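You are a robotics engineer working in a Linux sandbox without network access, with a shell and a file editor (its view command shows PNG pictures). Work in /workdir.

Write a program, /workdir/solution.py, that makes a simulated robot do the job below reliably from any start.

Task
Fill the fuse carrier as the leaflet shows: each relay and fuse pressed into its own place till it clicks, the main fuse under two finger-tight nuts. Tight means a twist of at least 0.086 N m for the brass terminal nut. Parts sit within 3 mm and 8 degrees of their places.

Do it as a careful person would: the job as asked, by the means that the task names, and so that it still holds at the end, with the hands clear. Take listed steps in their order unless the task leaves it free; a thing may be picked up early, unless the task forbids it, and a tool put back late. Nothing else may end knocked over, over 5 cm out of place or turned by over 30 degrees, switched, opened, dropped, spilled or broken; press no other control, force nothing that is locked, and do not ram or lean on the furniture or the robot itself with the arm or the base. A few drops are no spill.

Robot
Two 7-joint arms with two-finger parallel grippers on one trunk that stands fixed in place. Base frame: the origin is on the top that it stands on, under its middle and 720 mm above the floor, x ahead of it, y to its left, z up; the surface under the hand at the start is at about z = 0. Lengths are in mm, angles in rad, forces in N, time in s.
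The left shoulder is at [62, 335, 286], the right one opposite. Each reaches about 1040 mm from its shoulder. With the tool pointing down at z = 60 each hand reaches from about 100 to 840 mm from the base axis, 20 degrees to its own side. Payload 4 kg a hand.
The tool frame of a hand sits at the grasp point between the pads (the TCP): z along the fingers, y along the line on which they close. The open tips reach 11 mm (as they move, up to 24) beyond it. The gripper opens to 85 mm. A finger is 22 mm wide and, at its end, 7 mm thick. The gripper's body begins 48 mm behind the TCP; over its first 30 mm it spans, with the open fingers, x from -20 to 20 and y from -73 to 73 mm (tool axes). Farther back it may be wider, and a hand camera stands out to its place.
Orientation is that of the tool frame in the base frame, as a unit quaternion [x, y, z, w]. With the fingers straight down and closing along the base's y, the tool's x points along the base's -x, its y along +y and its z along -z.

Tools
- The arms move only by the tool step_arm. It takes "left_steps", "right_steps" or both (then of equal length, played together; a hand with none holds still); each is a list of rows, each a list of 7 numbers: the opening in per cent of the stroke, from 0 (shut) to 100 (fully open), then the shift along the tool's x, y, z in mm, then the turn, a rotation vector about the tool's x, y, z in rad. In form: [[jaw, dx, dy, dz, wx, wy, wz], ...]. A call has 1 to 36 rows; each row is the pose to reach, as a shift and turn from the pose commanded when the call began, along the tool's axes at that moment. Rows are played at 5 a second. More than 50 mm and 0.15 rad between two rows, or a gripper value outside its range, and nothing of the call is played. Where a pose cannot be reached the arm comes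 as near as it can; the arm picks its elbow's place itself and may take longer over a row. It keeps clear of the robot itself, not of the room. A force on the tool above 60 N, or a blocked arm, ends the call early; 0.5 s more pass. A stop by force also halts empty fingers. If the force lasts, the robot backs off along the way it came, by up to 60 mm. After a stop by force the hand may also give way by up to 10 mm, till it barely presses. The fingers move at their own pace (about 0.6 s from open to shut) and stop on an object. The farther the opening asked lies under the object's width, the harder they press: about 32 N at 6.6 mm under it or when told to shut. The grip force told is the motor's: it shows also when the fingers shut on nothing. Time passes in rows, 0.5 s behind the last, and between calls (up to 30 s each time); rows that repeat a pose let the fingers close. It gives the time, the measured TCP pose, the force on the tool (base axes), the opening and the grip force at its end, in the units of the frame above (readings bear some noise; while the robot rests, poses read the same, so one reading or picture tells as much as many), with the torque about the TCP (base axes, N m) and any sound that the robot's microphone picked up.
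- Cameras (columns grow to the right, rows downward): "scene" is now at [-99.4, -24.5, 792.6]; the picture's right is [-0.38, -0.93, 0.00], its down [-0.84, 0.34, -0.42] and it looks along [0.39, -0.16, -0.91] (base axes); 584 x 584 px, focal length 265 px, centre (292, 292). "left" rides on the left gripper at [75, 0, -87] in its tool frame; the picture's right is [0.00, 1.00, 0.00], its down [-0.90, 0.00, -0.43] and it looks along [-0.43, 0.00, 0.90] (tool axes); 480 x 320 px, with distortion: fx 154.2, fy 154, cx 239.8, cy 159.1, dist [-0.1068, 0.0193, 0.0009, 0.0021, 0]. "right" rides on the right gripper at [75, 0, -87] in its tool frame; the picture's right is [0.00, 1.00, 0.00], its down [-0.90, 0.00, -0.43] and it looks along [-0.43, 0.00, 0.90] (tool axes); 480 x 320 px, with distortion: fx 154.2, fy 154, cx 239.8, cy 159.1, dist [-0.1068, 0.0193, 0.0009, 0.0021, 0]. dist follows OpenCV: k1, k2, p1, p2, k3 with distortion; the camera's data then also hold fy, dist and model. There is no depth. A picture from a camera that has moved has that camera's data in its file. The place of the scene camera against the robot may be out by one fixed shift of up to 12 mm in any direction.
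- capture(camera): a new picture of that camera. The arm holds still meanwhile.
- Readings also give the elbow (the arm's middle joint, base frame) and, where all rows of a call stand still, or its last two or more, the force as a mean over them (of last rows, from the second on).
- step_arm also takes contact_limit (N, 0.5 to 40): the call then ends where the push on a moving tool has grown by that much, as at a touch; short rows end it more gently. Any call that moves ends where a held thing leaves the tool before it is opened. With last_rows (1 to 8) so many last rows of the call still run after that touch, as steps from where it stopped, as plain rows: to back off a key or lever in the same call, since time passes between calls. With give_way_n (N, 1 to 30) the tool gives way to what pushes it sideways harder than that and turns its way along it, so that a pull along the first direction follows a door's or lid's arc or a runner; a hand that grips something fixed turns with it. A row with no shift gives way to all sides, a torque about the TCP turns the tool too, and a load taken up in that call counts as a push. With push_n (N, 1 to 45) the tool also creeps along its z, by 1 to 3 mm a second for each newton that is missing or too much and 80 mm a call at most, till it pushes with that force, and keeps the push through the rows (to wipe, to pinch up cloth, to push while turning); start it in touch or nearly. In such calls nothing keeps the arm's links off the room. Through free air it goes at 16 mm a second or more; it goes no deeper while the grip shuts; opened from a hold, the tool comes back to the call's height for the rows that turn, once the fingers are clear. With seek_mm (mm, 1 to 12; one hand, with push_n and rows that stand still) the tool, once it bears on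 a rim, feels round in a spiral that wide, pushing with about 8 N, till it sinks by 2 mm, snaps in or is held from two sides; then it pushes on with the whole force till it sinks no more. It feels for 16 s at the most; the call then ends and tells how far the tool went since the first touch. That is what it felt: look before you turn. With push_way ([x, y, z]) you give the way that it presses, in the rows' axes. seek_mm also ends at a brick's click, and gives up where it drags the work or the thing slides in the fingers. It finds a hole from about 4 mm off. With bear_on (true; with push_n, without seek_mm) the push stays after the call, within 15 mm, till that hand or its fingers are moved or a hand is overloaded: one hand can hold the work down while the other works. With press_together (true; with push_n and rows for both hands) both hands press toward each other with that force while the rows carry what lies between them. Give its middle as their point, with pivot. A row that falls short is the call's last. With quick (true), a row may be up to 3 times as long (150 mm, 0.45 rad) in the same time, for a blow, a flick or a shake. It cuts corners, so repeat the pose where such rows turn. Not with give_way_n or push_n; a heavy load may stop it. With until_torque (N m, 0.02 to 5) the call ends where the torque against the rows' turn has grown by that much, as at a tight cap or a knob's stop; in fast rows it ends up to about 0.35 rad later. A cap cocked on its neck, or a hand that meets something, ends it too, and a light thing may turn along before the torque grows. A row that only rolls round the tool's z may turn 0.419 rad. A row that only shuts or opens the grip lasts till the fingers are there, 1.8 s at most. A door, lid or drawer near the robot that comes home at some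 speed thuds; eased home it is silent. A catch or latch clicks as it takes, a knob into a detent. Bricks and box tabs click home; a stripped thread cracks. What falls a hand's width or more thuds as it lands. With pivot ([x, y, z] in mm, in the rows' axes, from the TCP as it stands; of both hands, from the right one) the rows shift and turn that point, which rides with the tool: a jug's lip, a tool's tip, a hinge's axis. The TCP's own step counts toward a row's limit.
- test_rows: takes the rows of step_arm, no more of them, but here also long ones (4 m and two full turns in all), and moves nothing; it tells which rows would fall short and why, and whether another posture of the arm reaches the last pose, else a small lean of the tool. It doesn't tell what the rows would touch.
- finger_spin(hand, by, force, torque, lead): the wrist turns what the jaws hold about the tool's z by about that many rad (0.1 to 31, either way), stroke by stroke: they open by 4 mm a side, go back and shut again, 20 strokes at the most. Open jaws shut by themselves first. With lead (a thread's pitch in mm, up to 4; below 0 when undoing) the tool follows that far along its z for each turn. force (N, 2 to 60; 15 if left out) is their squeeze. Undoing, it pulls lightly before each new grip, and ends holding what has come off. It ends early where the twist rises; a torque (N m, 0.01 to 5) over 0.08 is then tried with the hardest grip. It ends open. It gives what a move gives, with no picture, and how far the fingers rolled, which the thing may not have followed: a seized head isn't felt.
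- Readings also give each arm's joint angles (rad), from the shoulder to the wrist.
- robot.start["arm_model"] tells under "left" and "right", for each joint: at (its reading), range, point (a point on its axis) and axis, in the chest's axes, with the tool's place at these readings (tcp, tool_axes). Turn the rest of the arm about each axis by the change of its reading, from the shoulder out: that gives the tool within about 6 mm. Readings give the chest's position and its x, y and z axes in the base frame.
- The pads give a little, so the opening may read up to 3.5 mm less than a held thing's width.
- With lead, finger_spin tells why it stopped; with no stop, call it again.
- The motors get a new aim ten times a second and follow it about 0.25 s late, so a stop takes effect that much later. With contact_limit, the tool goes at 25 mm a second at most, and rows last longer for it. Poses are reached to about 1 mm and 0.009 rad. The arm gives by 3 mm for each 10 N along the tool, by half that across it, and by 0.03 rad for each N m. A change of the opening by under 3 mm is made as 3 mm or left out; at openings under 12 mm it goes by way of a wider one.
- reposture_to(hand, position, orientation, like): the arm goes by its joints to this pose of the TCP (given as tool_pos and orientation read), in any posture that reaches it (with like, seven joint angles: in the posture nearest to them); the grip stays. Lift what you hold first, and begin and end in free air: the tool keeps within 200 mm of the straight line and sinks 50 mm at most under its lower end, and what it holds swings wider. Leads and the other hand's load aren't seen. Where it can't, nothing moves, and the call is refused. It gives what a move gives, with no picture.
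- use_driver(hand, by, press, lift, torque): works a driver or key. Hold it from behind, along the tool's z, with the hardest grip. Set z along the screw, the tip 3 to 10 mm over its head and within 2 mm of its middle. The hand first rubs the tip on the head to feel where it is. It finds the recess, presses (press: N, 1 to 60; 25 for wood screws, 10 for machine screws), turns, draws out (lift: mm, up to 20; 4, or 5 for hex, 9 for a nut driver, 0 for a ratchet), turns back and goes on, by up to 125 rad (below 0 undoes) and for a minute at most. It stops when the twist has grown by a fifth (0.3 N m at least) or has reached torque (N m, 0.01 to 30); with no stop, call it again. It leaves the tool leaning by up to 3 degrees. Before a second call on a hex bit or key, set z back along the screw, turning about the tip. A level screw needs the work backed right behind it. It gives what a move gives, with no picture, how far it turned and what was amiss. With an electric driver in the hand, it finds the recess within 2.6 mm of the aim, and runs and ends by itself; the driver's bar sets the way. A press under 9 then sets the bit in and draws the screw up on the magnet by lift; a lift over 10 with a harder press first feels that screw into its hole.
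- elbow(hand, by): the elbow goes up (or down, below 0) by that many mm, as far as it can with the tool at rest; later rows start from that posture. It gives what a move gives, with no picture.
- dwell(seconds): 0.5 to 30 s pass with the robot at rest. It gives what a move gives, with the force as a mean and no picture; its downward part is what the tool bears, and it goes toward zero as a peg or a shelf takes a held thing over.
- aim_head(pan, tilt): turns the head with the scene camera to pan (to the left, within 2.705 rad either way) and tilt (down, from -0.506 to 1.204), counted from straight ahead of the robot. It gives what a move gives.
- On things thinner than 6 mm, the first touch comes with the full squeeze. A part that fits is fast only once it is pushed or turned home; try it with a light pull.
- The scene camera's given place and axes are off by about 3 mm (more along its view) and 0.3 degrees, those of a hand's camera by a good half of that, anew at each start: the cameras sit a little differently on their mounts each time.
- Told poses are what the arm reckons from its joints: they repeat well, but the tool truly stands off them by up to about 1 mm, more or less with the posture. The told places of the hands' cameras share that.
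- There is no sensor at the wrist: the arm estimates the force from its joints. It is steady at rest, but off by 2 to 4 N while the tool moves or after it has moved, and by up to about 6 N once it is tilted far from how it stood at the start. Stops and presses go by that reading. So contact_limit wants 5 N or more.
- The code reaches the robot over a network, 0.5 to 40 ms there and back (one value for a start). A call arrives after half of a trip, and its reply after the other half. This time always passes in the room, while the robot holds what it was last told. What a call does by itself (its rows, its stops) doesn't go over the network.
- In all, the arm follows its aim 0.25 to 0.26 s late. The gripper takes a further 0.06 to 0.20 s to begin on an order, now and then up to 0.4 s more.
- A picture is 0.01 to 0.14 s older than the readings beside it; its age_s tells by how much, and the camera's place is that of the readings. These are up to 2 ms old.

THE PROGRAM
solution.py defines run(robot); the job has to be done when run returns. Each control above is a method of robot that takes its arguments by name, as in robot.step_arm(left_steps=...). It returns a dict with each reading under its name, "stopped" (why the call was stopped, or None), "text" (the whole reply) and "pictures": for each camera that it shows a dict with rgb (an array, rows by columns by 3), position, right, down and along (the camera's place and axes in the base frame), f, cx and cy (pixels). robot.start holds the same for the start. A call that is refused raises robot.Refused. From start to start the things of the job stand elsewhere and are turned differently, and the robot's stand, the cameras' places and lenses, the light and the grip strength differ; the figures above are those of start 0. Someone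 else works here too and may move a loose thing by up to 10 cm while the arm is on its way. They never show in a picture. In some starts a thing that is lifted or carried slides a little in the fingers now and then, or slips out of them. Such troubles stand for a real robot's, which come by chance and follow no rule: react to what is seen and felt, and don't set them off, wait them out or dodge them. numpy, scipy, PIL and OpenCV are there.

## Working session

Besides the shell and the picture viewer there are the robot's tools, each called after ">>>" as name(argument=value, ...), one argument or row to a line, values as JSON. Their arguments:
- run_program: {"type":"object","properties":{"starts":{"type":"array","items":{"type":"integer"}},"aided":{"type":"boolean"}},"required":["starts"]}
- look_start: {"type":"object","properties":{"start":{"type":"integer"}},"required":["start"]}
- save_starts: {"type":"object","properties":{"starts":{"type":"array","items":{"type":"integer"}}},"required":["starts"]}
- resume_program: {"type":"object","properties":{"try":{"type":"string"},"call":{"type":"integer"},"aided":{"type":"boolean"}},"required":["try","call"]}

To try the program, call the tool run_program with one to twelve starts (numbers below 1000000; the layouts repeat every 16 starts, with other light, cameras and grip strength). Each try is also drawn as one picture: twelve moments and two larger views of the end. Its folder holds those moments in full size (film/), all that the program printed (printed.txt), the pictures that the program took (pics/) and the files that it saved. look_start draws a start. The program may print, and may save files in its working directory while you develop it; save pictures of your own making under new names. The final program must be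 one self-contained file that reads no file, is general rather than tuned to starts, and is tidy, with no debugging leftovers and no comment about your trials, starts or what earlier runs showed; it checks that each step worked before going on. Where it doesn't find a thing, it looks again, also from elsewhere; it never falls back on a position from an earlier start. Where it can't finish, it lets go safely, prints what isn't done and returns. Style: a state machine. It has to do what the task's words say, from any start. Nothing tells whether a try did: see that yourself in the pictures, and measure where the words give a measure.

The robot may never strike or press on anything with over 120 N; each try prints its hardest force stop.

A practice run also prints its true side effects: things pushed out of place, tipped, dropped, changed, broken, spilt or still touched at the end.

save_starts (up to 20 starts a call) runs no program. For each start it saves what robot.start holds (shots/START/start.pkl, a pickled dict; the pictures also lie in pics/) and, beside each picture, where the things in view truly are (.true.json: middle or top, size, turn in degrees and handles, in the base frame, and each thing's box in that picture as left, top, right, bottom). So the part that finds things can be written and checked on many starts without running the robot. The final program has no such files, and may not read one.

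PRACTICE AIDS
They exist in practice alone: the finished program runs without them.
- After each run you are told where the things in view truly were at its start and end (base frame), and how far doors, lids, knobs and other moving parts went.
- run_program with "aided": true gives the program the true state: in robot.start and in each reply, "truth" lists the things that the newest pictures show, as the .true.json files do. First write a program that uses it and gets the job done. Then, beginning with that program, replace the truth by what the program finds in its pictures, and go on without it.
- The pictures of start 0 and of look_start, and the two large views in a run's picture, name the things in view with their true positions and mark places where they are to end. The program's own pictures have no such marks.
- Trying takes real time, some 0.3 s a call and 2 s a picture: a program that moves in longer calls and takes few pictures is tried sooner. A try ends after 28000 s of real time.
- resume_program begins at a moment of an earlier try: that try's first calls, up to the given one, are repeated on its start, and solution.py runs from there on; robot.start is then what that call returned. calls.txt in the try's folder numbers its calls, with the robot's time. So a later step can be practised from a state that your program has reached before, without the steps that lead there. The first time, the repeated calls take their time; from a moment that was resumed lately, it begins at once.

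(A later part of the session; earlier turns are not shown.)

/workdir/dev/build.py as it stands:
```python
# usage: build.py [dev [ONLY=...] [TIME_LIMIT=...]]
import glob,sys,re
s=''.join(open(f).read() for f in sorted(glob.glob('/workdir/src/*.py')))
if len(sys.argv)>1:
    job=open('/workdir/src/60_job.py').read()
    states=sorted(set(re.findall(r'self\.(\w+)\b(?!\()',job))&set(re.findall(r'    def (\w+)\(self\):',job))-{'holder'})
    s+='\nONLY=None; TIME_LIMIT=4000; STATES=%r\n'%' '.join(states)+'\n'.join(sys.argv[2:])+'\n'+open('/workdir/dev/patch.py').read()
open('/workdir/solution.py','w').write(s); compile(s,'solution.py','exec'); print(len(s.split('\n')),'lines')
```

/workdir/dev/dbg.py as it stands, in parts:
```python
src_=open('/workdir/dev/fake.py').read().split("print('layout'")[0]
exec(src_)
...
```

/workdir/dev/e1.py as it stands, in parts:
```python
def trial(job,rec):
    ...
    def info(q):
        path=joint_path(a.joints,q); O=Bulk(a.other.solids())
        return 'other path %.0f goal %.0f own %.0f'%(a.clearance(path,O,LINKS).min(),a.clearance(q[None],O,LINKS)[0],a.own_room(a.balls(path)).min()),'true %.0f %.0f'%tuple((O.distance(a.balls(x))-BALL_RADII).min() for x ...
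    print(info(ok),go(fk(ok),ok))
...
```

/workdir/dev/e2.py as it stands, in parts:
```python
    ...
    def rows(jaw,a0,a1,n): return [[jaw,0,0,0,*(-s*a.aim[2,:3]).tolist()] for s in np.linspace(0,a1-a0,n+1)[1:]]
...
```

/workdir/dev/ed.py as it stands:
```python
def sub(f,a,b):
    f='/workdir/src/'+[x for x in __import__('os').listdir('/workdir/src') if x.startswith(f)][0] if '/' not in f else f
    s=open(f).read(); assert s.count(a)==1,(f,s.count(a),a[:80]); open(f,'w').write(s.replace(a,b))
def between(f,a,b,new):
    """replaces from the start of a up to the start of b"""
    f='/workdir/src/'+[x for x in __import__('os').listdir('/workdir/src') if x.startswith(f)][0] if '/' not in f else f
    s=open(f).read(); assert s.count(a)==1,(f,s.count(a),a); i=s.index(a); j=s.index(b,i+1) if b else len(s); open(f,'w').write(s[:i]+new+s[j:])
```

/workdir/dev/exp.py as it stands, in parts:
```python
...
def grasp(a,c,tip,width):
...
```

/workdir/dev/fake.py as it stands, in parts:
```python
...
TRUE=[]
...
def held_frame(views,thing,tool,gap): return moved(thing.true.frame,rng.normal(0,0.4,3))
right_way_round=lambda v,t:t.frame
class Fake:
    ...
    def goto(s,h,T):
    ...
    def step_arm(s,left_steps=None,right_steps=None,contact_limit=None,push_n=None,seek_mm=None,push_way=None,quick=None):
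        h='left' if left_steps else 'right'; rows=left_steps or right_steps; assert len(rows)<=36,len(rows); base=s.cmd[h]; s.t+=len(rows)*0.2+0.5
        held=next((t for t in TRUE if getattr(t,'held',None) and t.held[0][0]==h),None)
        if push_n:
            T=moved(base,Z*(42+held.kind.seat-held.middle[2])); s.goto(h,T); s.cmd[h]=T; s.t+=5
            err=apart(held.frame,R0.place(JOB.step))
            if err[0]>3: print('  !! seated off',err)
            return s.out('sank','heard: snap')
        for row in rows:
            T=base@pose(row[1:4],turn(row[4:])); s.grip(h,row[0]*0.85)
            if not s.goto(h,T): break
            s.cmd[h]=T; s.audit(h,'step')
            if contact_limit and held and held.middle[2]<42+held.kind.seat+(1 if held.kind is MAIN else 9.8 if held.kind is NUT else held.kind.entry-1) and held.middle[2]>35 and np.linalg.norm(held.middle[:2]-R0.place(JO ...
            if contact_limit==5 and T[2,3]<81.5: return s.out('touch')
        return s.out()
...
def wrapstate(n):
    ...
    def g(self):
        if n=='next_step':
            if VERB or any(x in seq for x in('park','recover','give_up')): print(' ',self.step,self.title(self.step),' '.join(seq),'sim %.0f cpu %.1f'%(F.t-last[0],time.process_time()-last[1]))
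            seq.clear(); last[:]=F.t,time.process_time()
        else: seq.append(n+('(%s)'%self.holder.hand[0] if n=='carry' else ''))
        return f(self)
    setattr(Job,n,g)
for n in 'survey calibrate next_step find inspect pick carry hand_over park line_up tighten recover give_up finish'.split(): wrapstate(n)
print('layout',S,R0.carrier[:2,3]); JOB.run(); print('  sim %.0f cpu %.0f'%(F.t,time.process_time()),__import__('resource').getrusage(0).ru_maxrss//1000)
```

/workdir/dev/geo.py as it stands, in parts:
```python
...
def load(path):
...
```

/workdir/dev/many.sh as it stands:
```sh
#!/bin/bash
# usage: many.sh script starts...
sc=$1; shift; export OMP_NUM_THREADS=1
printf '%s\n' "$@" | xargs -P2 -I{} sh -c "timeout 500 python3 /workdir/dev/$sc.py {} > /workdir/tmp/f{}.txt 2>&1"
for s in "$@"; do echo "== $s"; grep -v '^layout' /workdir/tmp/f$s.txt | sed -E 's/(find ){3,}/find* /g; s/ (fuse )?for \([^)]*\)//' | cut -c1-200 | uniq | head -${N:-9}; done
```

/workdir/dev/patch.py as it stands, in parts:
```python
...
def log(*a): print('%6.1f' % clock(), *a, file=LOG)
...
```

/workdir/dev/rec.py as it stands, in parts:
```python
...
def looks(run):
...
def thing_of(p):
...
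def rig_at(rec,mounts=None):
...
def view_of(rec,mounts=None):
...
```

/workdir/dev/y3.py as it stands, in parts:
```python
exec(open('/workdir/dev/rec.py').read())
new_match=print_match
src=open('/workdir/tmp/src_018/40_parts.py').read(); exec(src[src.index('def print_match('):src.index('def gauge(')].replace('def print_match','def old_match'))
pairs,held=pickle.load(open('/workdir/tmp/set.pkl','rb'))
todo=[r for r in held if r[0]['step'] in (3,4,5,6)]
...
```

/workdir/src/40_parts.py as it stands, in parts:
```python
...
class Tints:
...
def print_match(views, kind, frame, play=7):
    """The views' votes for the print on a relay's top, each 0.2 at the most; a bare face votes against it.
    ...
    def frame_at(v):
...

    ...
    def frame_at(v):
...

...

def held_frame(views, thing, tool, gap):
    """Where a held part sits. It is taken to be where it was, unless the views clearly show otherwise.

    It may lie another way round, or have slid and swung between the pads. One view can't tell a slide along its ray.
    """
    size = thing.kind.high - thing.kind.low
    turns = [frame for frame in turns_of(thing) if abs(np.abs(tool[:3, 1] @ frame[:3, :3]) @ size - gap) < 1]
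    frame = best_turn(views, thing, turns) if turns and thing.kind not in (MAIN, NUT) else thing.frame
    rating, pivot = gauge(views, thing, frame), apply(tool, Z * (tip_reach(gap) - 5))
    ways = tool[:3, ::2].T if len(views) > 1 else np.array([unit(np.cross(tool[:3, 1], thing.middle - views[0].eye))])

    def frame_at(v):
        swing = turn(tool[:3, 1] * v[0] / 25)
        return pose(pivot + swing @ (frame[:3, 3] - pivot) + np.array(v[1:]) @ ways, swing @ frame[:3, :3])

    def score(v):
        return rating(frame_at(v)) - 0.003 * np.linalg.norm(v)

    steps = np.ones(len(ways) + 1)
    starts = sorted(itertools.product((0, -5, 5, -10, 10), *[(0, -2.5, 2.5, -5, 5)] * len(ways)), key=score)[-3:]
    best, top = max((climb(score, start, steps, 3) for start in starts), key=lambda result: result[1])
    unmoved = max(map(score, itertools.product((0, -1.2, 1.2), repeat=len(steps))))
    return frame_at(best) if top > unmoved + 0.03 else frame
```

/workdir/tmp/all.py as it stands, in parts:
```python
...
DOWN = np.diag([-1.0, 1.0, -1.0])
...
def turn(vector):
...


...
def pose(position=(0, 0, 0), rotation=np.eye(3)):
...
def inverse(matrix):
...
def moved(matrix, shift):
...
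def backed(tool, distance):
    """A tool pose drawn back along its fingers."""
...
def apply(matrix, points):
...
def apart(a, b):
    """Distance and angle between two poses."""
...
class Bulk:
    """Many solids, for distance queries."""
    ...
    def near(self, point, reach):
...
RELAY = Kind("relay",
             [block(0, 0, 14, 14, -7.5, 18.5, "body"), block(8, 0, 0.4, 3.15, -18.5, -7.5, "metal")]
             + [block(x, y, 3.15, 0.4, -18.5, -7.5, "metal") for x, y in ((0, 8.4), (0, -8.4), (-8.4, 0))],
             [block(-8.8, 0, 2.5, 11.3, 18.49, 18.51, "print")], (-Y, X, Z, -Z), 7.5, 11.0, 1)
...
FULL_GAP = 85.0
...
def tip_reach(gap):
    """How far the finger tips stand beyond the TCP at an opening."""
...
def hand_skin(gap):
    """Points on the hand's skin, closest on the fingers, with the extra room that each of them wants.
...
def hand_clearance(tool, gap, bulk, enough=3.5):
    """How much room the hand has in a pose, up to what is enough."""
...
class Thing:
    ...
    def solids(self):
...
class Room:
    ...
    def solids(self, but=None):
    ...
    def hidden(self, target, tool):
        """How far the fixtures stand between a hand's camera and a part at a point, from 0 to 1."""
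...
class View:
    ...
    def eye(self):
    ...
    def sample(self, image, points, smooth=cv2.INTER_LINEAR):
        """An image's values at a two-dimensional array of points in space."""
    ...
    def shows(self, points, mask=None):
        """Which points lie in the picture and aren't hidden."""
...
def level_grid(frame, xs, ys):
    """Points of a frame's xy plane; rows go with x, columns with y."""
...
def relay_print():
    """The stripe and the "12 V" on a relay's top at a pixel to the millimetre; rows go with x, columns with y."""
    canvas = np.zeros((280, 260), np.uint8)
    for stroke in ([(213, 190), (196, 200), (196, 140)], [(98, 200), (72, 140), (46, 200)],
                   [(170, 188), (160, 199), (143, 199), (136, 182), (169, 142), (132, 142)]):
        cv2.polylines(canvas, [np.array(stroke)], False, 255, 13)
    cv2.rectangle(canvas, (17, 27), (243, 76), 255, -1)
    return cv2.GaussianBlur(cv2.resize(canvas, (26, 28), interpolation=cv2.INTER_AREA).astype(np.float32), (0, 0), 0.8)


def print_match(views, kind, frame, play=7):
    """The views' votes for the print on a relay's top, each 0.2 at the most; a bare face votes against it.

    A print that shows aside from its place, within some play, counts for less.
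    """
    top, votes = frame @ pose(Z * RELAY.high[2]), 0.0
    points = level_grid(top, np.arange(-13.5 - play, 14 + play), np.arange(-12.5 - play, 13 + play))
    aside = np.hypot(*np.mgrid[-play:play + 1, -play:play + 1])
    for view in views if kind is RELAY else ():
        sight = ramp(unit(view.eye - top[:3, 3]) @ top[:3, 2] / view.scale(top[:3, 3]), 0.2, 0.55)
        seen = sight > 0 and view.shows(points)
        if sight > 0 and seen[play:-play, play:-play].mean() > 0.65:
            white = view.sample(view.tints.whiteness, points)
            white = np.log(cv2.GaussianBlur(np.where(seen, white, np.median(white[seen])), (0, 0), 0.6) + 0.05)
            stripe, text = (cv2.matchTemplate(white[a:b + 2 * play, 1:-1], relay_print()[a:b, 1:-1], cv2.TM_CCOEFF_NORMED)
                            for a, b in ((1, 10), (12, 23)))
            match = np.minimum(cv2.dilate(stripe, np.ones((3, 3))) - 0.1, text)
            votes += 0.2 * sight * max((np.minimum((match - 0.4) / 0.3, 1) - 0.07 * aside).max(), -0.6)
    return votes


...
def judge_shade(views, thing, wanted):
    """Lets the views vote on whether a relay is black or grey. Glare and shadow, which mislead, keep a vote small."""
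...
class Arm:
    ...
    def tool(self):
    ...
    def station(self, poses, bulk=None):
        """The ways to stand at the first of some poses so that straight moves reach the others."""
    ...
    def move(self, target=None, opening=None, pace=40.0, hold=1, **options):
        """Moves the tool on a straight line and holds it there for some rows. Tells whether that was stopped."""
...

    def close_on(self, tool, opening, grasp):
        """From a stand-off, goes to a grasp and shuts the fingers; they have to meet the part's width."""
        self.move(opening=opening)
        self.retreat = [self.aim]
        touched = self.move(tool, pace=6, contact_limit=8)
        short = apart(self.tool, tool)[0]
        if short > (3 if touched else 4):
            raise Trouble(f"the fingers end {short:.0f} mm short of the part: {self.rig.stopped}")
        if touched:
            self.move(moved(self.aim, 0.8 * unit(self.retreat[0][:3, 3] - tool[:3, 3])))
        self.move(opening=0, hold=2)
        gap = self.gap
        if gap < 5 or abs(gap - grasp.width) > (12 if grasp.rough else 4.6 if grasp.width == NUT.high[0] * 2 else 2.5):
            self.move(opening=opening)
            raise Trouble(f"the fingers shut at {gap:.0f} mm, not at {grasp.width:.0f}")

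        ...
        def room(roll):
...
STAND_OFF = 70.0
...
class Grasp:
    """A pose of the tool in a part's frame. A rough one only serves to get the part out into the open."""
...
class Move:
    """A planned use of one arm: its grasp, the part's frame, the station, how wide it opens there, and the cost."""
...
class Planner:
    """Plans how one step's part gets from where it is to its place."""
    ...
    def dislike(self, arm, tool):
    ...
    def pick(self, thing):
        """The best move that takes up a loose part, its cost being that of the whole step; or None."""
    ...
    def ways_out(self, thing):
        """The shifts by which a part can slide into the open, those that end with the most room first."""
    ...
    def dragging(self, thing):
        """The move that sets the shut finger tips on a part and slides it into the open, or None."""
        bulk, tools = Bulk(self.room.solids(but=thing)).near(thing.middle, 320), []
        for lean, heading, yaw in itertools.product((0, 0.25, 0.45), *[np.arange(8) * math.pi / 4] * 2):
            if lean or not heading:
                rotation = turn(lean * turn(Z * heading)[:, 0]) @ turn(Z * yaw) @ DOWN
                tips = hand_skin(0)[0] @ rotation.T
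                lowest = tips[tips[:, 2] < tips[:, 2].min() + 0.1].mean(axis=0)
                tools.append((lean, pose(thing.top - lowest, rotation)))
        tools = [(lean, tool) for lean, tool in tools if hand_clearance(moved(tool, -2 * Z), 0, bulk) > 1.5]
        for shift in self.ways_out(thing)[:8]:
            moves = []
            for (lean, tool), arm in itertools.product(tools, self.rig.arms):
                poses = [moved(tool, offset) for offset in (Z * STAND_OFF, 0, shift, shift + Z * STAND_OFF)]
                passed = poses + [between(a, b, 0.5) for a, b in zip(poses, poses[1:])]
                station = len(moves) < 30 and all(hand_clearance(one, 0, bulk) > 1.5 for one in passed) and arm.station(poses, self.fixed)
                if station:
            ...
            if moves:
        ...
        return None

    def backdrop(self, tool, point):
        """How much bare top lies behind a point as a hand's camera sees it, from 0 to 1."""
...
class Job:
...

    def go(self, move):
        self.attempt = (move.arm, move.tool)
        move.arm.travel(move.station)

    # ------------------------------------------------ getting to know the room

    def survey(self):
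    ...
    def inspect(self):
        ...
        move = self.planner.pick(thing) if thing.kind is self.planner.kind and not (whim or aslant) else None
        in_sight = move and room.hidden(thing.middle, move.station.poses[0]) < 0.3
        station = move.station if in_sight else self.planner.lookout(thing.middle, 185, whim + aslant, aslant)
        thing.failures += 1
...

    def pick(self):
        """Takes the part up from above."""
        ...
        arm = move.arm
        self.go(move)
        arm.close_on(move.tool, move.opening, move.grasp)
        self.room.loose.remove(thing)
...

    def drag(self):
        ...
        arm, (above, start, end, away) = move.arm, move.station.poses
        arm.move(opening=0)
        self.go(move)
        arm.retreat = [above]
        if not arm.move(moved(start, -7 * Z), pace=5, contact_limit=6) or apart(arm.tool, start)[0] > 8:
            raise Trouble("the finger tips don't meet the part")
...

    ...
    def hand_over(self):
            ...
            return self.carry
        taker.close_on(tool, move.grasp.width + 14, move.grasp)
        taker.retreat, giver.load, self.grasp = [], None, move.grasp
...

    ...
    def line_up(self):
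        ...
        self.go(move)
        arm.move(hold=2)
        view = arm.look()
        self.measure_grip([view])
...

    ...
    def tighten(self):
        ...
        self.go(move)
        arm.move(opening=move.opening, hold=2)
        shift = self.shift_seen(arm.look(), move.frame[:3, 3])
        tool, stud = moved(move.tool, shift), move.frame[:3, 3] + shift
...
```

```bash
cd /workdir; cat > dev/y4.py <<'E'
exec(open('/workdir/dev/rec.py').read())
src=open('/workdir/src/40_parts.py').read(); t=src[src.index('def held_frame('):]
exec(t.replace('def held_frame','def held_new').replace("return rating(frame_at(v)) - 0.003","return rating(frame_at(v)) + print_match(views, thing.kind, frame_at(v)) - 0.003"))
pairs,held=pickle.load(open('/workdir/tmp/set.pkl','rb'))
todo=[r for r in held if r[0]['step'] in (3,4,5,6)]
def one(recs):
    rig=rig_at(recs[0],recs[0]['mounts']); arm=next(a for a in rig.arms if a.load); th=arm.load
    if th.kind is not RELAY: return None
    ts=[t for q in recs for t in q['truth'] if 'relay' in t['name'] and np.linalg.norm(t['centre']-th.middle)<30]
    views=[view_of(r,r['mounts'])[1] for r in recs]
    t0=time.process_time(); b=held_new(views,th,arm.tool,arm.gap); dt=time.process_time()-t0; a=held_frame(views,th,arm.tool,arm.gap)
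    if not ts: c=np.full(3,np.nan)
    else: c=np.array(ts[0]['centre'])
    f=lambda F:((F[:3,3]-c)@arm.tool[:3,:3])[::2]
    return recs[0]['run'][2:]+':%d'%recs[0]['n'],recs[0]['state'][:4],th.colour,f(th.frame),f(a),f(b),apart(a,b),dt,ts and ts[0]['tilt'],np.degrees(np.arccos(a[2,2])),np.degrees(np.arccos(b[2,2]))
from multiprocessing import Pool
out=[x for x in Pool(2).map(one,todo) if x]; print(len(out),np.mean([x[7] for x in out]))
for x in out:
    if x[6][0]>0.8 or x[6][1]>0.04: print(*x[:6],'tilt',x[8],'%.0f %.0f'%x[9:])
E
OMP_NUM_THREADS=1 python3 dev/y4.py
```

```text
371 0.33432303332075475
7_start16:41 line black [-1.8  2.5] [-1.8  2.5] [-2.   1.8] tilt 15 0 14
7_start17:31 hand grey [0.6 1.3] [-2.6  1.8] [-1.8  1.1] tilt 49 51 52
7_start17:69 line black [-3.7  2.9] [-3.7  2.9] [-3.6  2.8] tilt 6 0 5
7_start17:70 line black [-3.8  3.3] [-3.8  3.3] [-3.5  3.3] tilt 5 0 4
7_start17:80 line black [-1.8  3.7] [-1.8  3.7] [-1.9  2.2] tilt 23 0 26
7_start17:81 line black [0.3 0.5] [0.3 0.5] [ 0.3 -0.6] tilt 29 0 27
7_start18:24 line black [-1.7  1.2] [-1.7  1.2] [-1.7  0.8] tilt 9 0 9
7_start18:38 line grey [-0.  1.] [-0.  1.] [0.8 0.9] tilt 1 0 6
7_start21:33 hand grey [ 0.3 -1.4] [ 0.3 -1.4] [-1.6  2.1] tilt 35 35 37
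7_start21:37 line grey [-2.   4.2] [-2.   4.2] [-2.7  3.9] tilt 8 0 6
7_start22:26 line black [-3.2  2.7] [-3.2  2.7] [-3.7  2.1] tilt 18 0 17
7_start22:34 hand grey [-0.5 -0.4] [ 0.4 -5.2] [-0.5 -0.4] tilt 59 60 60
7_start22:38 line grey [0.1 0.3] [0.1 0.3] [0.4 0.3] tilt 0 0 6
7_start22:40 line grey [-0.  -3.3] [-0.  -3.3] [ 2.4 -1.6] tilt 1 0 7
7_start22:53 line grey [-0.8 -0.5] [-0.8 -0.5] [-0.2 -0.2] tilt 4 0 9
7_start22:67 line black [-3.1  1. ] [-3.1  1. ] [-3.3  0.8] tilt 18 0 17
7_start22:68 line black [-1.2 -4.6] [-1.2 -4.6] [ 2.1 -2.1] tilt 6 0 17
7_start22:69 line black [-0.1 -2.8] [-0.1 -2.8] [ 1.7 -1.7] tilt 5 0 10
7_start22:70 line black [-2.5  1.6] [-2.5  1.6] [-1.7  1.7] tilt 8 0 11
7_start22:71 line black [ 0.1 -3.5] [ 0.1 -3.5] [ 2.4 -2. ] tilt 3 0 10
7_start22:72 line black [-1.2  0.8] [-1.2  0.8] [-0.2  0.9] tilt 6 0 15
7_start22:73 line black [-1.1 -3.1] [-1.1 -3.1] [ 1.6 -1.2] tilt 4 0 16
7_start22:75 line black [-0.8 -3. ] [-0.8 -3. ] [-0.2 -2.7] tilt 17 0 9
7_start22:76 line black [ 0.1 -3.5] [ 0.1 -3.5] [ 2.8 -2. ] tilt 5 0 18
7_start22:78 line black [ 0.7 -7.5] [ 0.7 -7.5] [ 4.7 -4.5] tilt 1 0 10
7_start22:80 line black [ 0.2 -4.5] [ 0.2 -4.5] [ 2.4 -3. ] tilt 3 0 9
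7_start22:81 line black [-2.7  0.9] [-2.7  0.9] [-1.9  1.3] tilt 2 0 4
7_start22:82 line black [-1.8 -0.9] [-1.8 -0.9] [-1.6 -1.2] tilt 14 0 12
7_start22:83 line black [ 1.6 -6.9] [ 2.  -6.6] [ 5.5 -4. ] tilt 1 10 14
7_start22:84 line black [-2.1  0.6] [-2.1  0.6] [-2.3  0.2] tilt 8 0 7
7_start22:202 line grey [ 1.2 -2. ] [ 1.2 -2. ] [ 2.9 -0.6] tilt 1 0 7
8_start26:54 hand black [ 3.2 -2.2] [-0.5 -0.6] [-0.1  0.2] tilt 36 38 35
8_start27:44 line black [-0.   0.1] [-0.6 -1.5] [-0.   0.1] tilt 2 18 0
8_start27:45 line black [-0.2 -1. ] [-0.2 -1. ] [-0.4  0.3] tilt 18 0 20
8_start30:34 hand black [0.3 0.8] [0.3 0.8] [-0.5  1.3] tilt 50 50 50
8_start30:36 line black [-0.5 -0.2] [-0.5 -0.2] [0.2 0.1] tilt 0 0 7
8_start30:43 line grey [-0.2  0.5] [-0.2  0.5] [0.3 0.5] tilt 0 0 10
8_start31:33 line grey [-0.3  1. ] [-0.3  1. ] [0.1 1. ] tilt 0 0 11
8_start36:39 hand black [ 0.9 -6.5] [-1.   2.3] [-0.5  2.2] tilt 118 115 116
8_start38:173 line grey [ 0.3 -0.4] [ 0.3 -0.4] [1.9 0.5] tilt 0 0 9
8_start38:182 line black [ 0.1 -0.6] [ 0.1 -0.6] [ 0.3 -1. ] tilt 0 0 4
8_start40:36 hand grey [0.4 0.2] [0.4 0.2] [-0.5  2.6] tilt 50 50 53
8_start40:38 line grey [ 0.6 -0.3] [ 0.6 -0.3] [ 0.6 -0.5] tilt 0 0 8
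```

```bash
cd /workdir; cat > dev/y5.py <<'E'
exec(open('/workdir/dev/rec.py').read())
pairs,held=pickle.load(open('/workdir/tmp/set.pkl','rb'))
todo=[r for r in held if r[0]['step'] in (3,4,5,6) and r[0]['state']=='line_up']
def one(recs):
    rig=rig_at(recs[0],recs[0]['mounts']); arm=next(a for a in rig.arms if a.load); th=arm.load
    if th.kind is not RELAY: return None
    ts=[t for q in recs for t in q['truth'] if 'relay' in t['name'] and np.linalg.norm(t['centre']-th.middle)<30]
    if not ts or ts[0]['tilt']>2 or th.frame[2,2]<0.999: return None
    view=view_of(recs[0],recs[0]['mounts'])[1]; play=7; top=th.frame@pose(Z*18.5)
    points = level_grid(top, np.arange(-13.5 - play, 14 + play), np.arange(-12.5 - play, 13 + play)); seen=view.shows(points)
    white = view.sample(view.tints.whiteness, points)
    white = np.log(cv2.GaussianBlur(np.where(seen, white, np.median(white[seen])), (0, 0), 0.6) + 0.05)
    stripe, text = (cv2.matchTemplate(white[a:b + 2 * play, 1:-1], relay_print()[a:b, 1:-1], cv2.TM_CCOEFF_NORMED) for a, b in ((1, 10), (12, 23)))
    match = np.minimum(cv2.dilate(stripe, np.ones((3, 3))) - 0.1, text); d=np.array(np.unravel_index(match.argmax(),match.shape))-play
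    e=(ts[0]['centre']-th.middle)@th.frame[:3,:3]; eye=apply(inverse(top),view.eye)
    return th.colour,recs[0]['run'][2:]+':%d'%recs[0]['n'],d,match.max(),e,eye
from multiprocessing import Pool
out=sorted([x for x in Pool(2).map(one,todo) if x],key=lambda x:x[0])
for c in ('black','grey','blue'):
    o=[x for x in out if x[0]==c and x[3]>0.45]; D=np.array([x[2] for x in o]); print(c,len(o),len([x for x in out if x[0]==c]),D.mean(0),D.std(0),np.median([x[3] for x in o]))
for x in out:
    if x[3]>0.45 and np.abs(x[2]).max()>=2: print(x[0],x[1],x[2],'%.2f'%x[3],x[4],x[5].round())
E
OMP_NUM_THREADS=1 python3 dev/y5.py
```

```text
black 48 53 [-0.7 -0.8] [1.6 0.6] 0.74395597
grey 18 47 [-1.2 -0.7] [1.  0.7] 0.6597841
blue 17 17 [-0.8 -0.5] [1.4 0.7] 0.8428365
black 7_start17:225 [-1 -2] 0.64 [-0.3  1.6  1.8] [-0. 70. 94.]
black 7_start18:45 [-2 -1] 0.65 [1.3 1.3 0.6] [74.  0. 97.]
black 7_start18:46 [-2 -1] 0.62 [1.2 0.  1.3] [75.  0. 97.]
black 7_start20:26 [2 0] 0.87 [-1.1  0.5  1.8] [-76.  -0.  91.]
black 7_start20:29 [-3  0] 0.84 [-1.2 -0.2 -2.5] [-79.   0.  86.]
black 7_start21:44 [-5  0] 0.84 [-1.1  0.2 -4.8] [-79.   1.  87.]
black 7_start22:66 [-2 -2] 0.69 [-0.4  0.4 -0.7] [73. -1. 90.]
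black 7_start22:78 [ 4 -1] 0.54 [-0.9  0.3 -7.5] [77. -0. 85.]
black 7_start22:83 [ 3 -1] 0.47 [-1.5 -0.  -6.9] [73. -0. 88.]
black 8_start19:23 [-2  0] 0.84 [ 0.   0.2 -2.4] [-77.   2.  92.]
black 8_start19:39 [-2  0] 0.71 [-0.3  0.2 -1.5] [75. -1. 91.]
black 8_start25:36 [-5 -1] 0.80 [-0.7  0.4 -6.2] [-75.  -1.  91.]
black 8_start27:44 [ 0 -2] 0.79 [0.2 0.  0.1] [-0. 82. 91.]
black 8_start27:48 [-1 -2] 0.67 [-0.4 -1.7  0.3] [-0. 78. 91.]
black 8_start30:52 [ 2 -1] 0.75 [ 0.1  0.4 -5.5] [75. -0. 94.]
black 8_start31:46 [-1 -2] 0.62 [ 0.8  0.3 -0.4] [76. -1. 93.]
black 8_start38:151 [-2  0] 0.73 [-0.4  0.9 -1.1] [73. -0. 87.]
black 8_start38:182 [-2 -1] 0.58 [-0.1  0.2 -0.6] [73.  0. 94.]
black 8_start40:27 [-3  0] 0.74 [-0.2  0.6  0.4] [77. -0. 92.]
blue 7_start17:89 [-3 -1] 0.84 [-1.6  0.8 -0.4] [-79.   1.  91.]
blue 8_start26:65 [2 0] 0.85 [ 0.9 -0.   0.3] [-72.  -1.  89.]
blue 8_start30:59 [-3 -1] 0.82 [-1.8 -0.1 -2.8] [-75.  -0.  91.]
blue 8_start36:68 [-2  0] 0.67 [-1.3 -0.2 -0.3] [74.  0. 92.]
blue 8_start38:189 [-3 -1] 0.85 [-1.8  0.6 -2.2] [-74.  -0.  88.]
blue 8_start40:52 [-2 -2] 0.69 [-1.3 -0.  -0.2] [74. -1. 91.]
grey 7_start18:38 [-2 -2] 0.53 [0.  0.3 1. ] [75. -0. 97.]
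grey 8_start25:80 [-2  0] 0.69 [-0.1 -0.8 -1.1] [-77.   1.  93.]
grey 8_start26:40 [-3 -1] 0.70 [-0.6  0.1  0.5] [73.  1. 88.]
grey 8_start29:33 [-2 -2] 0.49 [ 0.6 -0.6  0.3] [78. -1. 95.]
grey 8_start30:43 [-2 -1] 0.48 [ 0.2 -0.2  0.5] [75. -0. 91.]
grey 8_start31:33 [-2 -1] 0.48 [0.3 0.8 1. ] [75.  0. 88.]
grey 8_start36:54 [-2  0] 0.66 [ 0.2  0.5 -1.2] [-74.  -0.  89.]
grey 8_start40:38 [-3 -2] 0.64 [-0.5  0.3 -0.3] [73. -1. 91.]
```

```bash
cd /workdir; cat > dev/y6.py <<'E'
exec(open('/workdir/dev/rec.py').read())
pairs,held=pickle.load(open('/workdir/tmp/set.pkl','rb'))
todo=[r for r in held if r[0]['step'] in (3,4,5,6) and r[0]['state']=='line_up']
def one(recs):
    rig=rig_at(recs[0],recs[0]['mounts']); arm=next(a for a in rig.arms if a.load); th=arm.load
    if th.kind is not RELAY: return None
    ts=[t for q in recs for t in q['truth'] if 'relay' in t['name'] and np.linalg.norm(t['centre']-th.middle)<30]
    if not ts or ts[0]['tilt']>1 or th.frame[2,2]<0.999 or abs(ts[0]['yaw']+90)>4: return None
    view=view_of(recs[0],recs[0]['mounts'])[1]; top=pose(ts[0]['centre'],th.frame[:3,:3])@pose(Z*18.5)
    points = level_grid(top, np.arange(-16, 16.1,.25), np.arange(-16,16.1,.25))
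    w=np.log(view.sample(view.tints.whiteness, points,cv2.INTER_CUBIC).clip(0)+0.05); eye=apply(inverse(top),view.eye)
    return th.colour,int(round(np.arctan2(eye[1],eye[0])/1.57))%4,(w-w.mean())/w.std()
from multiprocessing import Pool
out=[x for x in Pool(2).map(one,todo) if x]; rows=[]
for c in ('black','grey','blue'):
    row=[]
    for k in range(4):
        o=[x[2] for x in out if x[0]==c and x[1]==k]; print(c,k,len(o),end='; ')
        m=np.mean(o,0) if o else np.zeros((129,129)); row.append(cv2.resize(np.clip(m*55+100,0,255),(258,258)))
    t=np.zeros((129,129),np.float32); t[8:120,12:116]=cv2.resize(relay_print(),(104,112),interpolation=cv2.INTER_CUBIC); row.append(cv2.resize(t.clip(0,255),(258,258)))
    rows.append(np.hstack(row))
im=np.vstack(rows).astype(np.uint8); im[:,129::258]=255; im[129::258]=255; cv2.imwrite('/workdir/tmp/a.png',im)
E
OMP_NUM_THREADS=1 python3 dev/y6.py
```

```text
black 0 16; black 1 1; black 2 18; black 3 0; grey 0 7; grey 1 0; grey 2 7; grey 3 0; blue 0 2; blue 1 1; blue 2 8; blue 3 0; 
```

View /workdir/tmp/a.png

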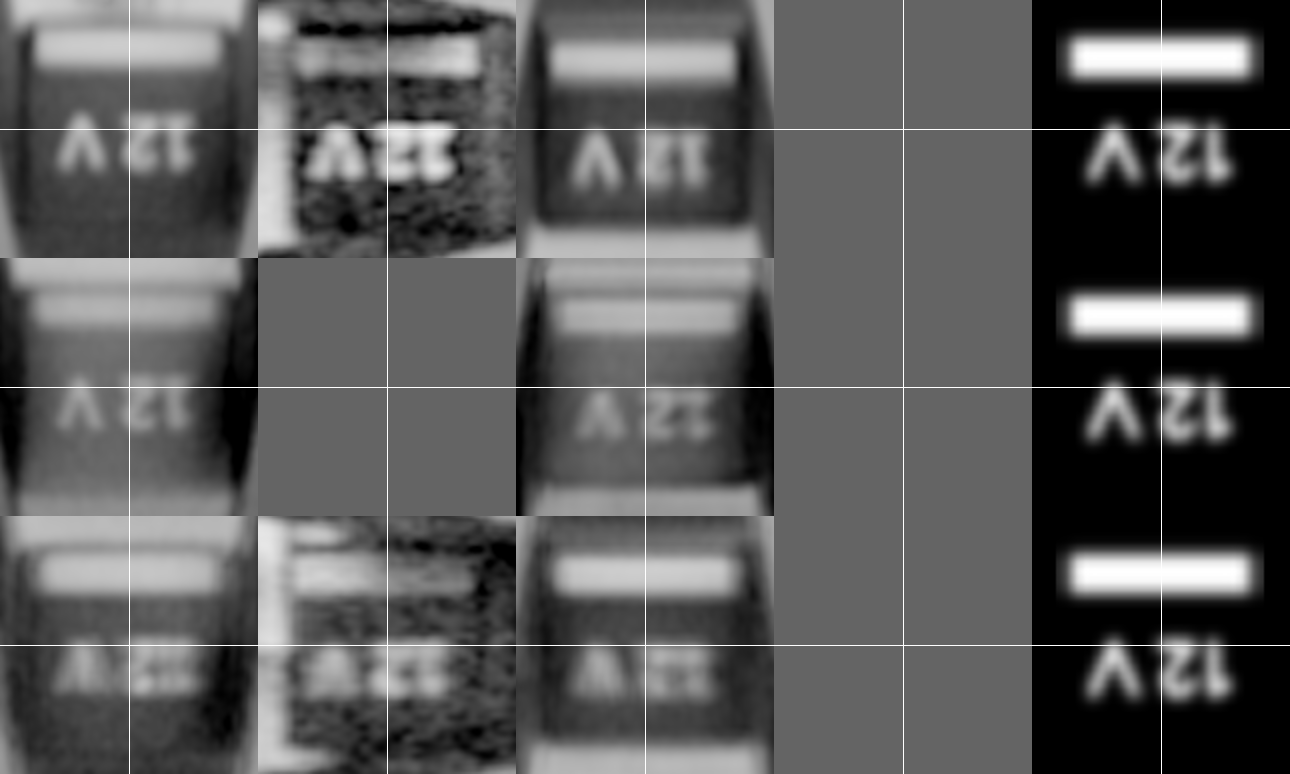

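```bash
cd /workdir; cat > tmp/e.py <<'E'
exec(open('dev/ed.py').read())
between('40','    for stroke in ([(213','    return cv2.GaussianBlur(cv2.resize(canvas','''    for stroke in ([(206, 184), (189, 194), (189, 134)], [(91, 194), (65, 134), (39, 194)],
                   [(163, 182), (153, 193), (136, 193), (129, 176), (162, 136), (125, 136)]):
        cv2.polylines(canvas, [np.array(stroke)], False, 255, 13)
    cv2.rectangle(canvas, (16, 24), (242, 73), 255, -1)
''')
sub('40','frame @ pose(Z * RELAY.high[2]), 0.0','frame @ pose(Z * (RELAY.high[2] + 0.5)), 0.0')
sub('40','aside = np.hypot(*np.mgrid[-play:play + 1, -play:play + 1])','aside = np.maximum(np.hypot(*np.mgrid[-play:play + 1, -play:play + 1]) - 1, 0)')
sub('40','- 0.07 * aside','- 0.08 * aside')
E
python3 tmp/e.py; OMP_NUM_THREADS=1 python3 dev/y4.py | grep -v "start22"
```

```text
371 0.281559125991914
7_start16:41 line black [-1.8  2.5] [-1.8  2.5] [-2.   1.8] tilt 15 0 14
7_start17:78 line black [-3.1  5.7] [-2.6  6.2] [-3.  4.] tilt 23 7 26
7_start17:80 line black [-1.8  3.7] [-1.8  3.7] [-1.9  2.2] tilt 23 0 26
7_start17:81 line black [0.3 0.5] [0.3 0.5] [ 0.3 -0.6] tilt 29 0 27
7_start18:38 line grey [-0.  1.] [-0.  1.] [0.6 0.8] tilt 1 0 7
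7_start21:37 line grey [-2.   4.2] [-2.   4.2] [-2.7  4. ] tilt 8 0 5
8_start26:54 hand black [ 3.2 -2.2] [-0.5 -0.6] [-0.1  0.2] tilt 36 38 35
8_start27:44 line black [-0.   0.1] [-0.6 -1.5] [-0.   0.1] tilt 2 18 0
8_start27:45 line black [-0.2 -1. ] [-0.2 -1. ] [-0.4  0.3] tilt 18 0 20
8_start31:33 line grey [-0.3  1. ] [-0.3  1. ] [-0.1  1. ] tilt 0 0 6
8_start36:39 hand black [ 0.9 -6.5] [-1.   2.3] [-0.5  2.2] tilt 118 115 116
```

```bash
cd /workdir; cat > tmp/e.py <<'E'
exec(open('dev/ed.py').read())
sub('40','return rating(frame_at(v)) - 0.003','return rating(frame_at(v)) + print_match(views, thing.kind, frame_at(v)) - 0.003')
sub('/workdir/dev/fake.py',"right_way_round=lambda v,t:t.frame","def judge_shade(views,thing,wanted): thing.shade+=rng.uniform(0.3,1.5)*(1 if thing.colour=='grey' else -1)")
sub('/workdir/dev/fake.py',"        if push_n:\n","""        if push_n==6:
            T=base@pose(rows[-1][1:4]); t=min(TRUE,key=lambda t:np.linalg.norm(t.top-apply(base,Z*24))); print('  drag',t.name,t.middle,T[:3,3]-base[:3,3])
            t.frame=moved(t.frame,T[:3,3]-base[:3,3]); s.goto(h,T); s.cmd[h]=T; return s.out()
        if push_n:
""")
sub('/workdir/dev/fake.py',"            if contact_limit==5 and T[2,3]<81.5: return s.out('touch')","            if contact_limit==6 and not held and row is rows[-1]: return s.out('touch')")
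sub('/workdir/dev/fake.py',"line_up tighten recover","line_up drag tighten recover")
sub('/workdir/dev/fake.py',"for x in('park',","for x in('drag','park',")
E
python3 tmp/e.py; cat dev/ld.py | head -8; python3 dev/build.py; N=14 dev/many.sh fake 4 6
```

```text
import glob,pickle,time,json
def src(*pre): return ''.join(open(f).read() for f in sorted(glob.glob('/workdir/src/*.py')) if not pre or f.split('/')[-1][:2] in pre)
exec(compile(src(),'/workdir/tmp/all.py','exec')); open('/workdir/tmp/all.py','w').write(src())
np.set_printoptions(precision=1,suppress=True,linewidth=190)
def save(n,im): cv2.imwrite('/workdir/tmp/'+n+'.png',np.clip(im,0,255).astype(np.uint8)[:,:,::-1])
def grid(ims,n):
    ims=list(ims)
    while len(ims)%n: ims.append(np.zeros_like(ims[0]))
2502 lines
== 4
  !! right step hand-room 0.0 step 8 at [  64.2 -238.8   98. ]
  !! right repo hand-room -1.5 step 8 at [  64.6 -236.6   97.7]
  !! left step hand-room -0.3 step 10 at [ 180.8 -309.4   30. ]
  11 yellow blade find inspect pick carry(r) park inspect pick carry(r) hand_over carry(l) line_up sim 112 cpu 8.4
  !! left step hand-room -1.9 step 15 at [ 145.3 -241.    98.2]
  !! left repo hand-room -1.7 step 15 at [ 146.6 -240.    98.5]
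  15 blue blade find inspect pick carry(l) park inspect pick carry(r) hand_over carry(l) line_up sim 112 cpu 4.8
The carrier is filled.
  sim 1729 cpu 64 282
== 6
  9 yellow cartridge find inspect pick carry(l) park inspect pick carry(l) hand_over carry(r) line_up sim 106 cpu 8.0
  12 red blade find inspect pick carry(r) park inspect pick carry(r) hand_over carry(l) line_up sim 105 cpu 8.5
  !! left step hand-room 0.0 step 13 at [ 270.2 -235.    29.2]
  !! left repo hand-room -1.7 step 15 at [  15.1 -218.8   97.8]
  !! left step hand-room -1.9 step 15 at [  15.1 -218.8   97.8]
  15 blue blade find inspect pick carry(l) park inspect pick carry(r) hand_over carry(l) line_up sim 105 cpu 5.2
The carrier is filled.
  sim 1769 cpu 68 282
```

```bash
cd /workdir; cat > tmp/e.py <<'E'
exec(open('dev/ed.py').read())
sub('60','''    def go(self, move):
        self.attempt = (move.arm, move.tool)
''','''    def go(self, move):
        """Brings an arm to the start of a move; empty fingers take their opening first."""
        self.attempt = (move.arm, move.tool)
        if not move.arm.load:
            move.arm.move(opening=move.opening)
''')
sub('60','''        arm.move(opening=0)
        self.go(move)''','''        self.go(move)''')
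sub('60','arm.close_on(move.tool, move.opening, move.grasp)','arm.close_on(move.tool, move.grasp)')
sub('60','taker.close_on(tool, move.grasp.width + 14, move.grasp)','taker.close_on(tool, move.grasp)')
sub('60','arm.move(opening=move.opening, hold=2)\n        shift','arm.move(hold=2)\n        shift')
sub('45','''    def close_on(self, tool, opening, grasp):''','''    def close_on(self, tool, grasp):''')
sub('45','''        self.move(opening=opening)
        self.retreat = [self.aim]
''','''        opening, self.retreat = self.opening, [self.aim]
''')
sub('60','''        in_sight = move and room.hidden(thing.middle, move.station.poses[0]) < 0.3
''','''        in_sight = (move and room.hidden(thing.middle, move.station.poses[0]) < 0.3
                    and hand_clearance(move.station.poses[0], FULL_GAP, self.planner.fixed) > 3)
''')
E
python3 tmp/e.py; cat > dev/y7.py <<'E'
# drag plans for the awkward parts of run 018
exec(open('/workdir/dev/rec.py').read())
for run in ('018_start28','018_start36','018_start38'):
    L=looks(run); txt=open(glob.glob('/workdir/runs/%s/log.txt'%run)[0]).read().split('\n'); seen=set()
    for i,l in enumerate(txt):
        if 'no room to take' in l:
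            n=int([x for x in txt[:i] if ' look ' in x][-1].split(' look ')[1].split()[0]); r=L[n]
            if r['step'] in seen: continue
            seen.add(r['step']); rig=rig_at(r); th=thing_of(r['thing']); th=min(rig.room.loose,key=lambda x:np.linalg.norm(x.middle-th.middle))
            P=Planner(rig,r['step']); t0=time.time(); m=P.dragging(th); dt=time.time()-t0
            if not m: print(run,th.name,th.middle,'NONE',len(P.ways_out(th)),dt); continue
            sh=m.station.poses[2][:3,3]-m.station.poses[1][:3,3]; print(run,th.name,th.middle,th.top,m.arm.hand,'shift',sh,'z',m.tool[:3,2].round(2).tolist(),'%.1f s'%dt,end=' ')
            th.frame=moved(th.frame,sh); p=P.pick(th); print('then',p and (p.grasp.rough,round(p.cost,1)))
E
OMP_NUM_THREADS=1 python3 dev/y7.py; N=14 dev/many.sh fake 4 6
```

```text
018_start28 yellow cartridge fuse [ 319.9 -217.7    6. ] [ 319.9 -217.7   12. ] left shift [  0. -30.   0.] z [-0.17, -0.17, -0.97] 0.1 s then (False, np.float64(18.9))
018_start36 yellow blade fuse [ 129.7 -421.7    4.5] [ 135.2 -418.6    9. ] right shift [-21.  -50.8   0. ] z [-0.31, 0.31, -0.9] 0.2 s then (False, np.float64(21.5))
018_start38 brass nut [81.2 15.6  5.5] NONE 22 0.06078839302062988
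== 4
  !! left step hand-room -0.3 step 10 at [ 180.8 -309.4   30. ]
  11 yellow blade find inspect pick carry(r) park inspect pick carry(r) hand_over carry(l) line_up sim 104 cpu 8.1
  15 blue blade find inspect pick carry(l) park inspect pick carry(r) hand_over carry(l) line_up sim 114 cpu 4.5
The carrier is filled.
  sim 1719 cpu 64 283
== 6
  9 yellow cartridge find inspect pick carry(l) park inspect pick carry(l) hand_over carry(r) line_up sim 105 cpu 7.7
  12 red blade find inspect pick carry(r) park inspect pick carry(r) hand_over carry(l) line_up sim 104 cpu 8.4
  !! left step hand-room 0.0 step 13 at [ 270.2 -235.    29.2]
  !! left repo hand-room -0.9 step 15 at [  16.7 -216.6   98.6]
  15 blue blade find inspect pick carry(l) park inspect pick carry(r) hand_over carry(l) line_up sim 120 cpu 5.3
The carrier is filled.
  sim 1770 cpu 68 282
```

```bash
cd /workdir; cat > tmp/e.py <<'E'
exec(open('dev/ed.py').read())
sub('50','''                poses = [moved(tool, offset) for offset in (Z * STAND_OFF, 0, shift, shift + Z * STAND_OFF)]
''','''                poses = [backed(tool, STAND_OFF), tool, moved(tool, shift), backed(moved(tool, shift), STAND_OFF)]
''')
sub('50','itertools.product((0, 0.25, 0.45), *','itertools.product((0, 0.25, 0.45, 0.65), *')
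sub('60','moved(start, -7 * Z), pace=5','backed(start, -8), pace=5')
E
python3 tmp/e.py; OMP_NUM_THREADS=1 python3 dev/y7.py
```

```text
018_start28 yellow cartridge fuse [ 319.9 -217.7    6. ] [ 319.9 -217.7   12. ] left shift [  0. -30.   0.] z [-0.17, -0.17, -0.97] 0.1 s then (False, np.float64(18.9))
018_start36 yellow blade fuse [ 129.7 -421.7    4.5] [ 135.2 -418.6    9. ] right shift [-21.  -50.8   0. ] z [-0.31, 0.31, -0.9] 0.3 s then (False, np.float64(21.5))
018_start38 brass nut [81.2 15.6  5.5] NONE 22 0.07721114158630371
```

```bash
cd /workdir; cat >> dev/y7.py <<'E'
print(rig.room.carrier[:3,3], len(rig.room.fitted))
bulk=Bulk(rig.room.solids(but=th)).near(th.middle,320)
for lean, heading, yaw in itertools.product((0.25, 0.45, 0.65), *[np.arange(8) * math.pi / 4] * 2):
    rotation = turn(lean * turn(Z * heading)[:, 0]) @ turn(Z * yaw) @ DOWN
    tips = hand_skin(0)[0] @ rotation.T; lowest = tips[tips[:, 2] < tips[:, 2].min() + 0.1].mean(axis=0); T=pose(th.top-lowest,rotation)
    c=hand_clearance(moved(T,-2*Z),0,bulk)
    if c>0: print(lean,T[:3,2].round(2).tolist(),T[:3,0].round(2).tolist(),round(c,1),round(hand_clearance(backed(T,70),0,bulk),1),[bool(a.station([backed(T,70),T],P.fixed)) for a in rig.arms])
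E
OMP_NUM_THREADS=1 python3 dev/y7.py | tail -n +4
```

```text
[273.2 -74.2  42. ] 2
```

```bash
cd /workdir; cat > tmp/e.py <<'E'
exec(open('dev/ed.py').read())
between('50','    def dragging(self','    def backdrop(','''    def dragging(self, thing):
        """The move that sets the shut finger tips on a part and slides it into the open, or None."""
        bulk, tools = Bulk(self.room.solids(but=thing)).near(thing.middle, 320), []
        for lean, heading, yaw in itertools.product((0, 0.25, 0.45, 0.65), *[np.arange(8) * math.pi / 4] * 2):
            if lean or not heading:
                rotation = turn(lean * turn(Z * heading)[:, 0]) @ turn(Z * yaw) @ DOWN
                tips = hand_skin(0)[0] @ rotation.T
                edge, face = tips[tips[:, 2] < tips[:, 2].min() + 0.1].mean(axis=0), tip_reach(0) * rotation[:, 2]
                tools += [(8 * lean, pose(thing.top - edge, rotation)), (8 * lean + 4, pose(thing.top - face, rotation))]
        tools = sorted((one for one in tools if hand_clearance(backed(one[1], -1), 0, bulk) > 1.5), key=lambda one: one[0])
        for shift in self.ways_out(thing)[:8]:
            moves = []
            for (cost, tool), arm in itertools.product(tools[:60], self.rig.arms):
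                poses = [backed(tool, STAND_OFF), tool, moved(tool, shift), backed(moved(tool, shift), STAND_OFF)]
                passed = poses + [between(a, b, 0.5) for a, b in zip(poses, poses[1:])]
                station = all(hand_clearance(one, 0, bulk) > 1.5 for one in passed) and arm.station(poses, self.fixed)
                if station:
                    cost += 0.5 * station.cost() + self.dislike(arm, tool)
                    moves.append(Move(Grasp(inverse(thing.frame) @ tool, 0), thing.frame, station, 0, cost))
            if moves:
                return min(moves, key=lambda move: move.cost)
        return None

''')
E
python3 tmp/e.py; OMP_NUM_THREADS=1 python3 dev/y7.py | head -3; python3 dev/build.py dev TIME_LIMIT=3200
```

```text
018_start28 yellow cartridge fuse [ 319.9 -217.7    6. ] [ 319.9 -217.7   12. ] left shift [  0. -30.   0.] z [-0.17, -0.17, -0.97] 0.2 s then (False, np.float64(18.9))
018_start36 yellow blade fuse [ 129.7 -421.7    4.5] [ 135.2 -418.6    9. ] right shift [-21.  -50.8   0. ] z [-0.31, 0.31, -0.9] 0.4 s then (False, np.float64(21.5))
018_start38 brass nut [81.2 15.6  5.5] [81.2 15.6 11. ] left shift [ 0. 55.  0.] z [-0.61, 0.0, -0.8] 0.1 s then (False, np.float64(4.6))
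2590 lines
```

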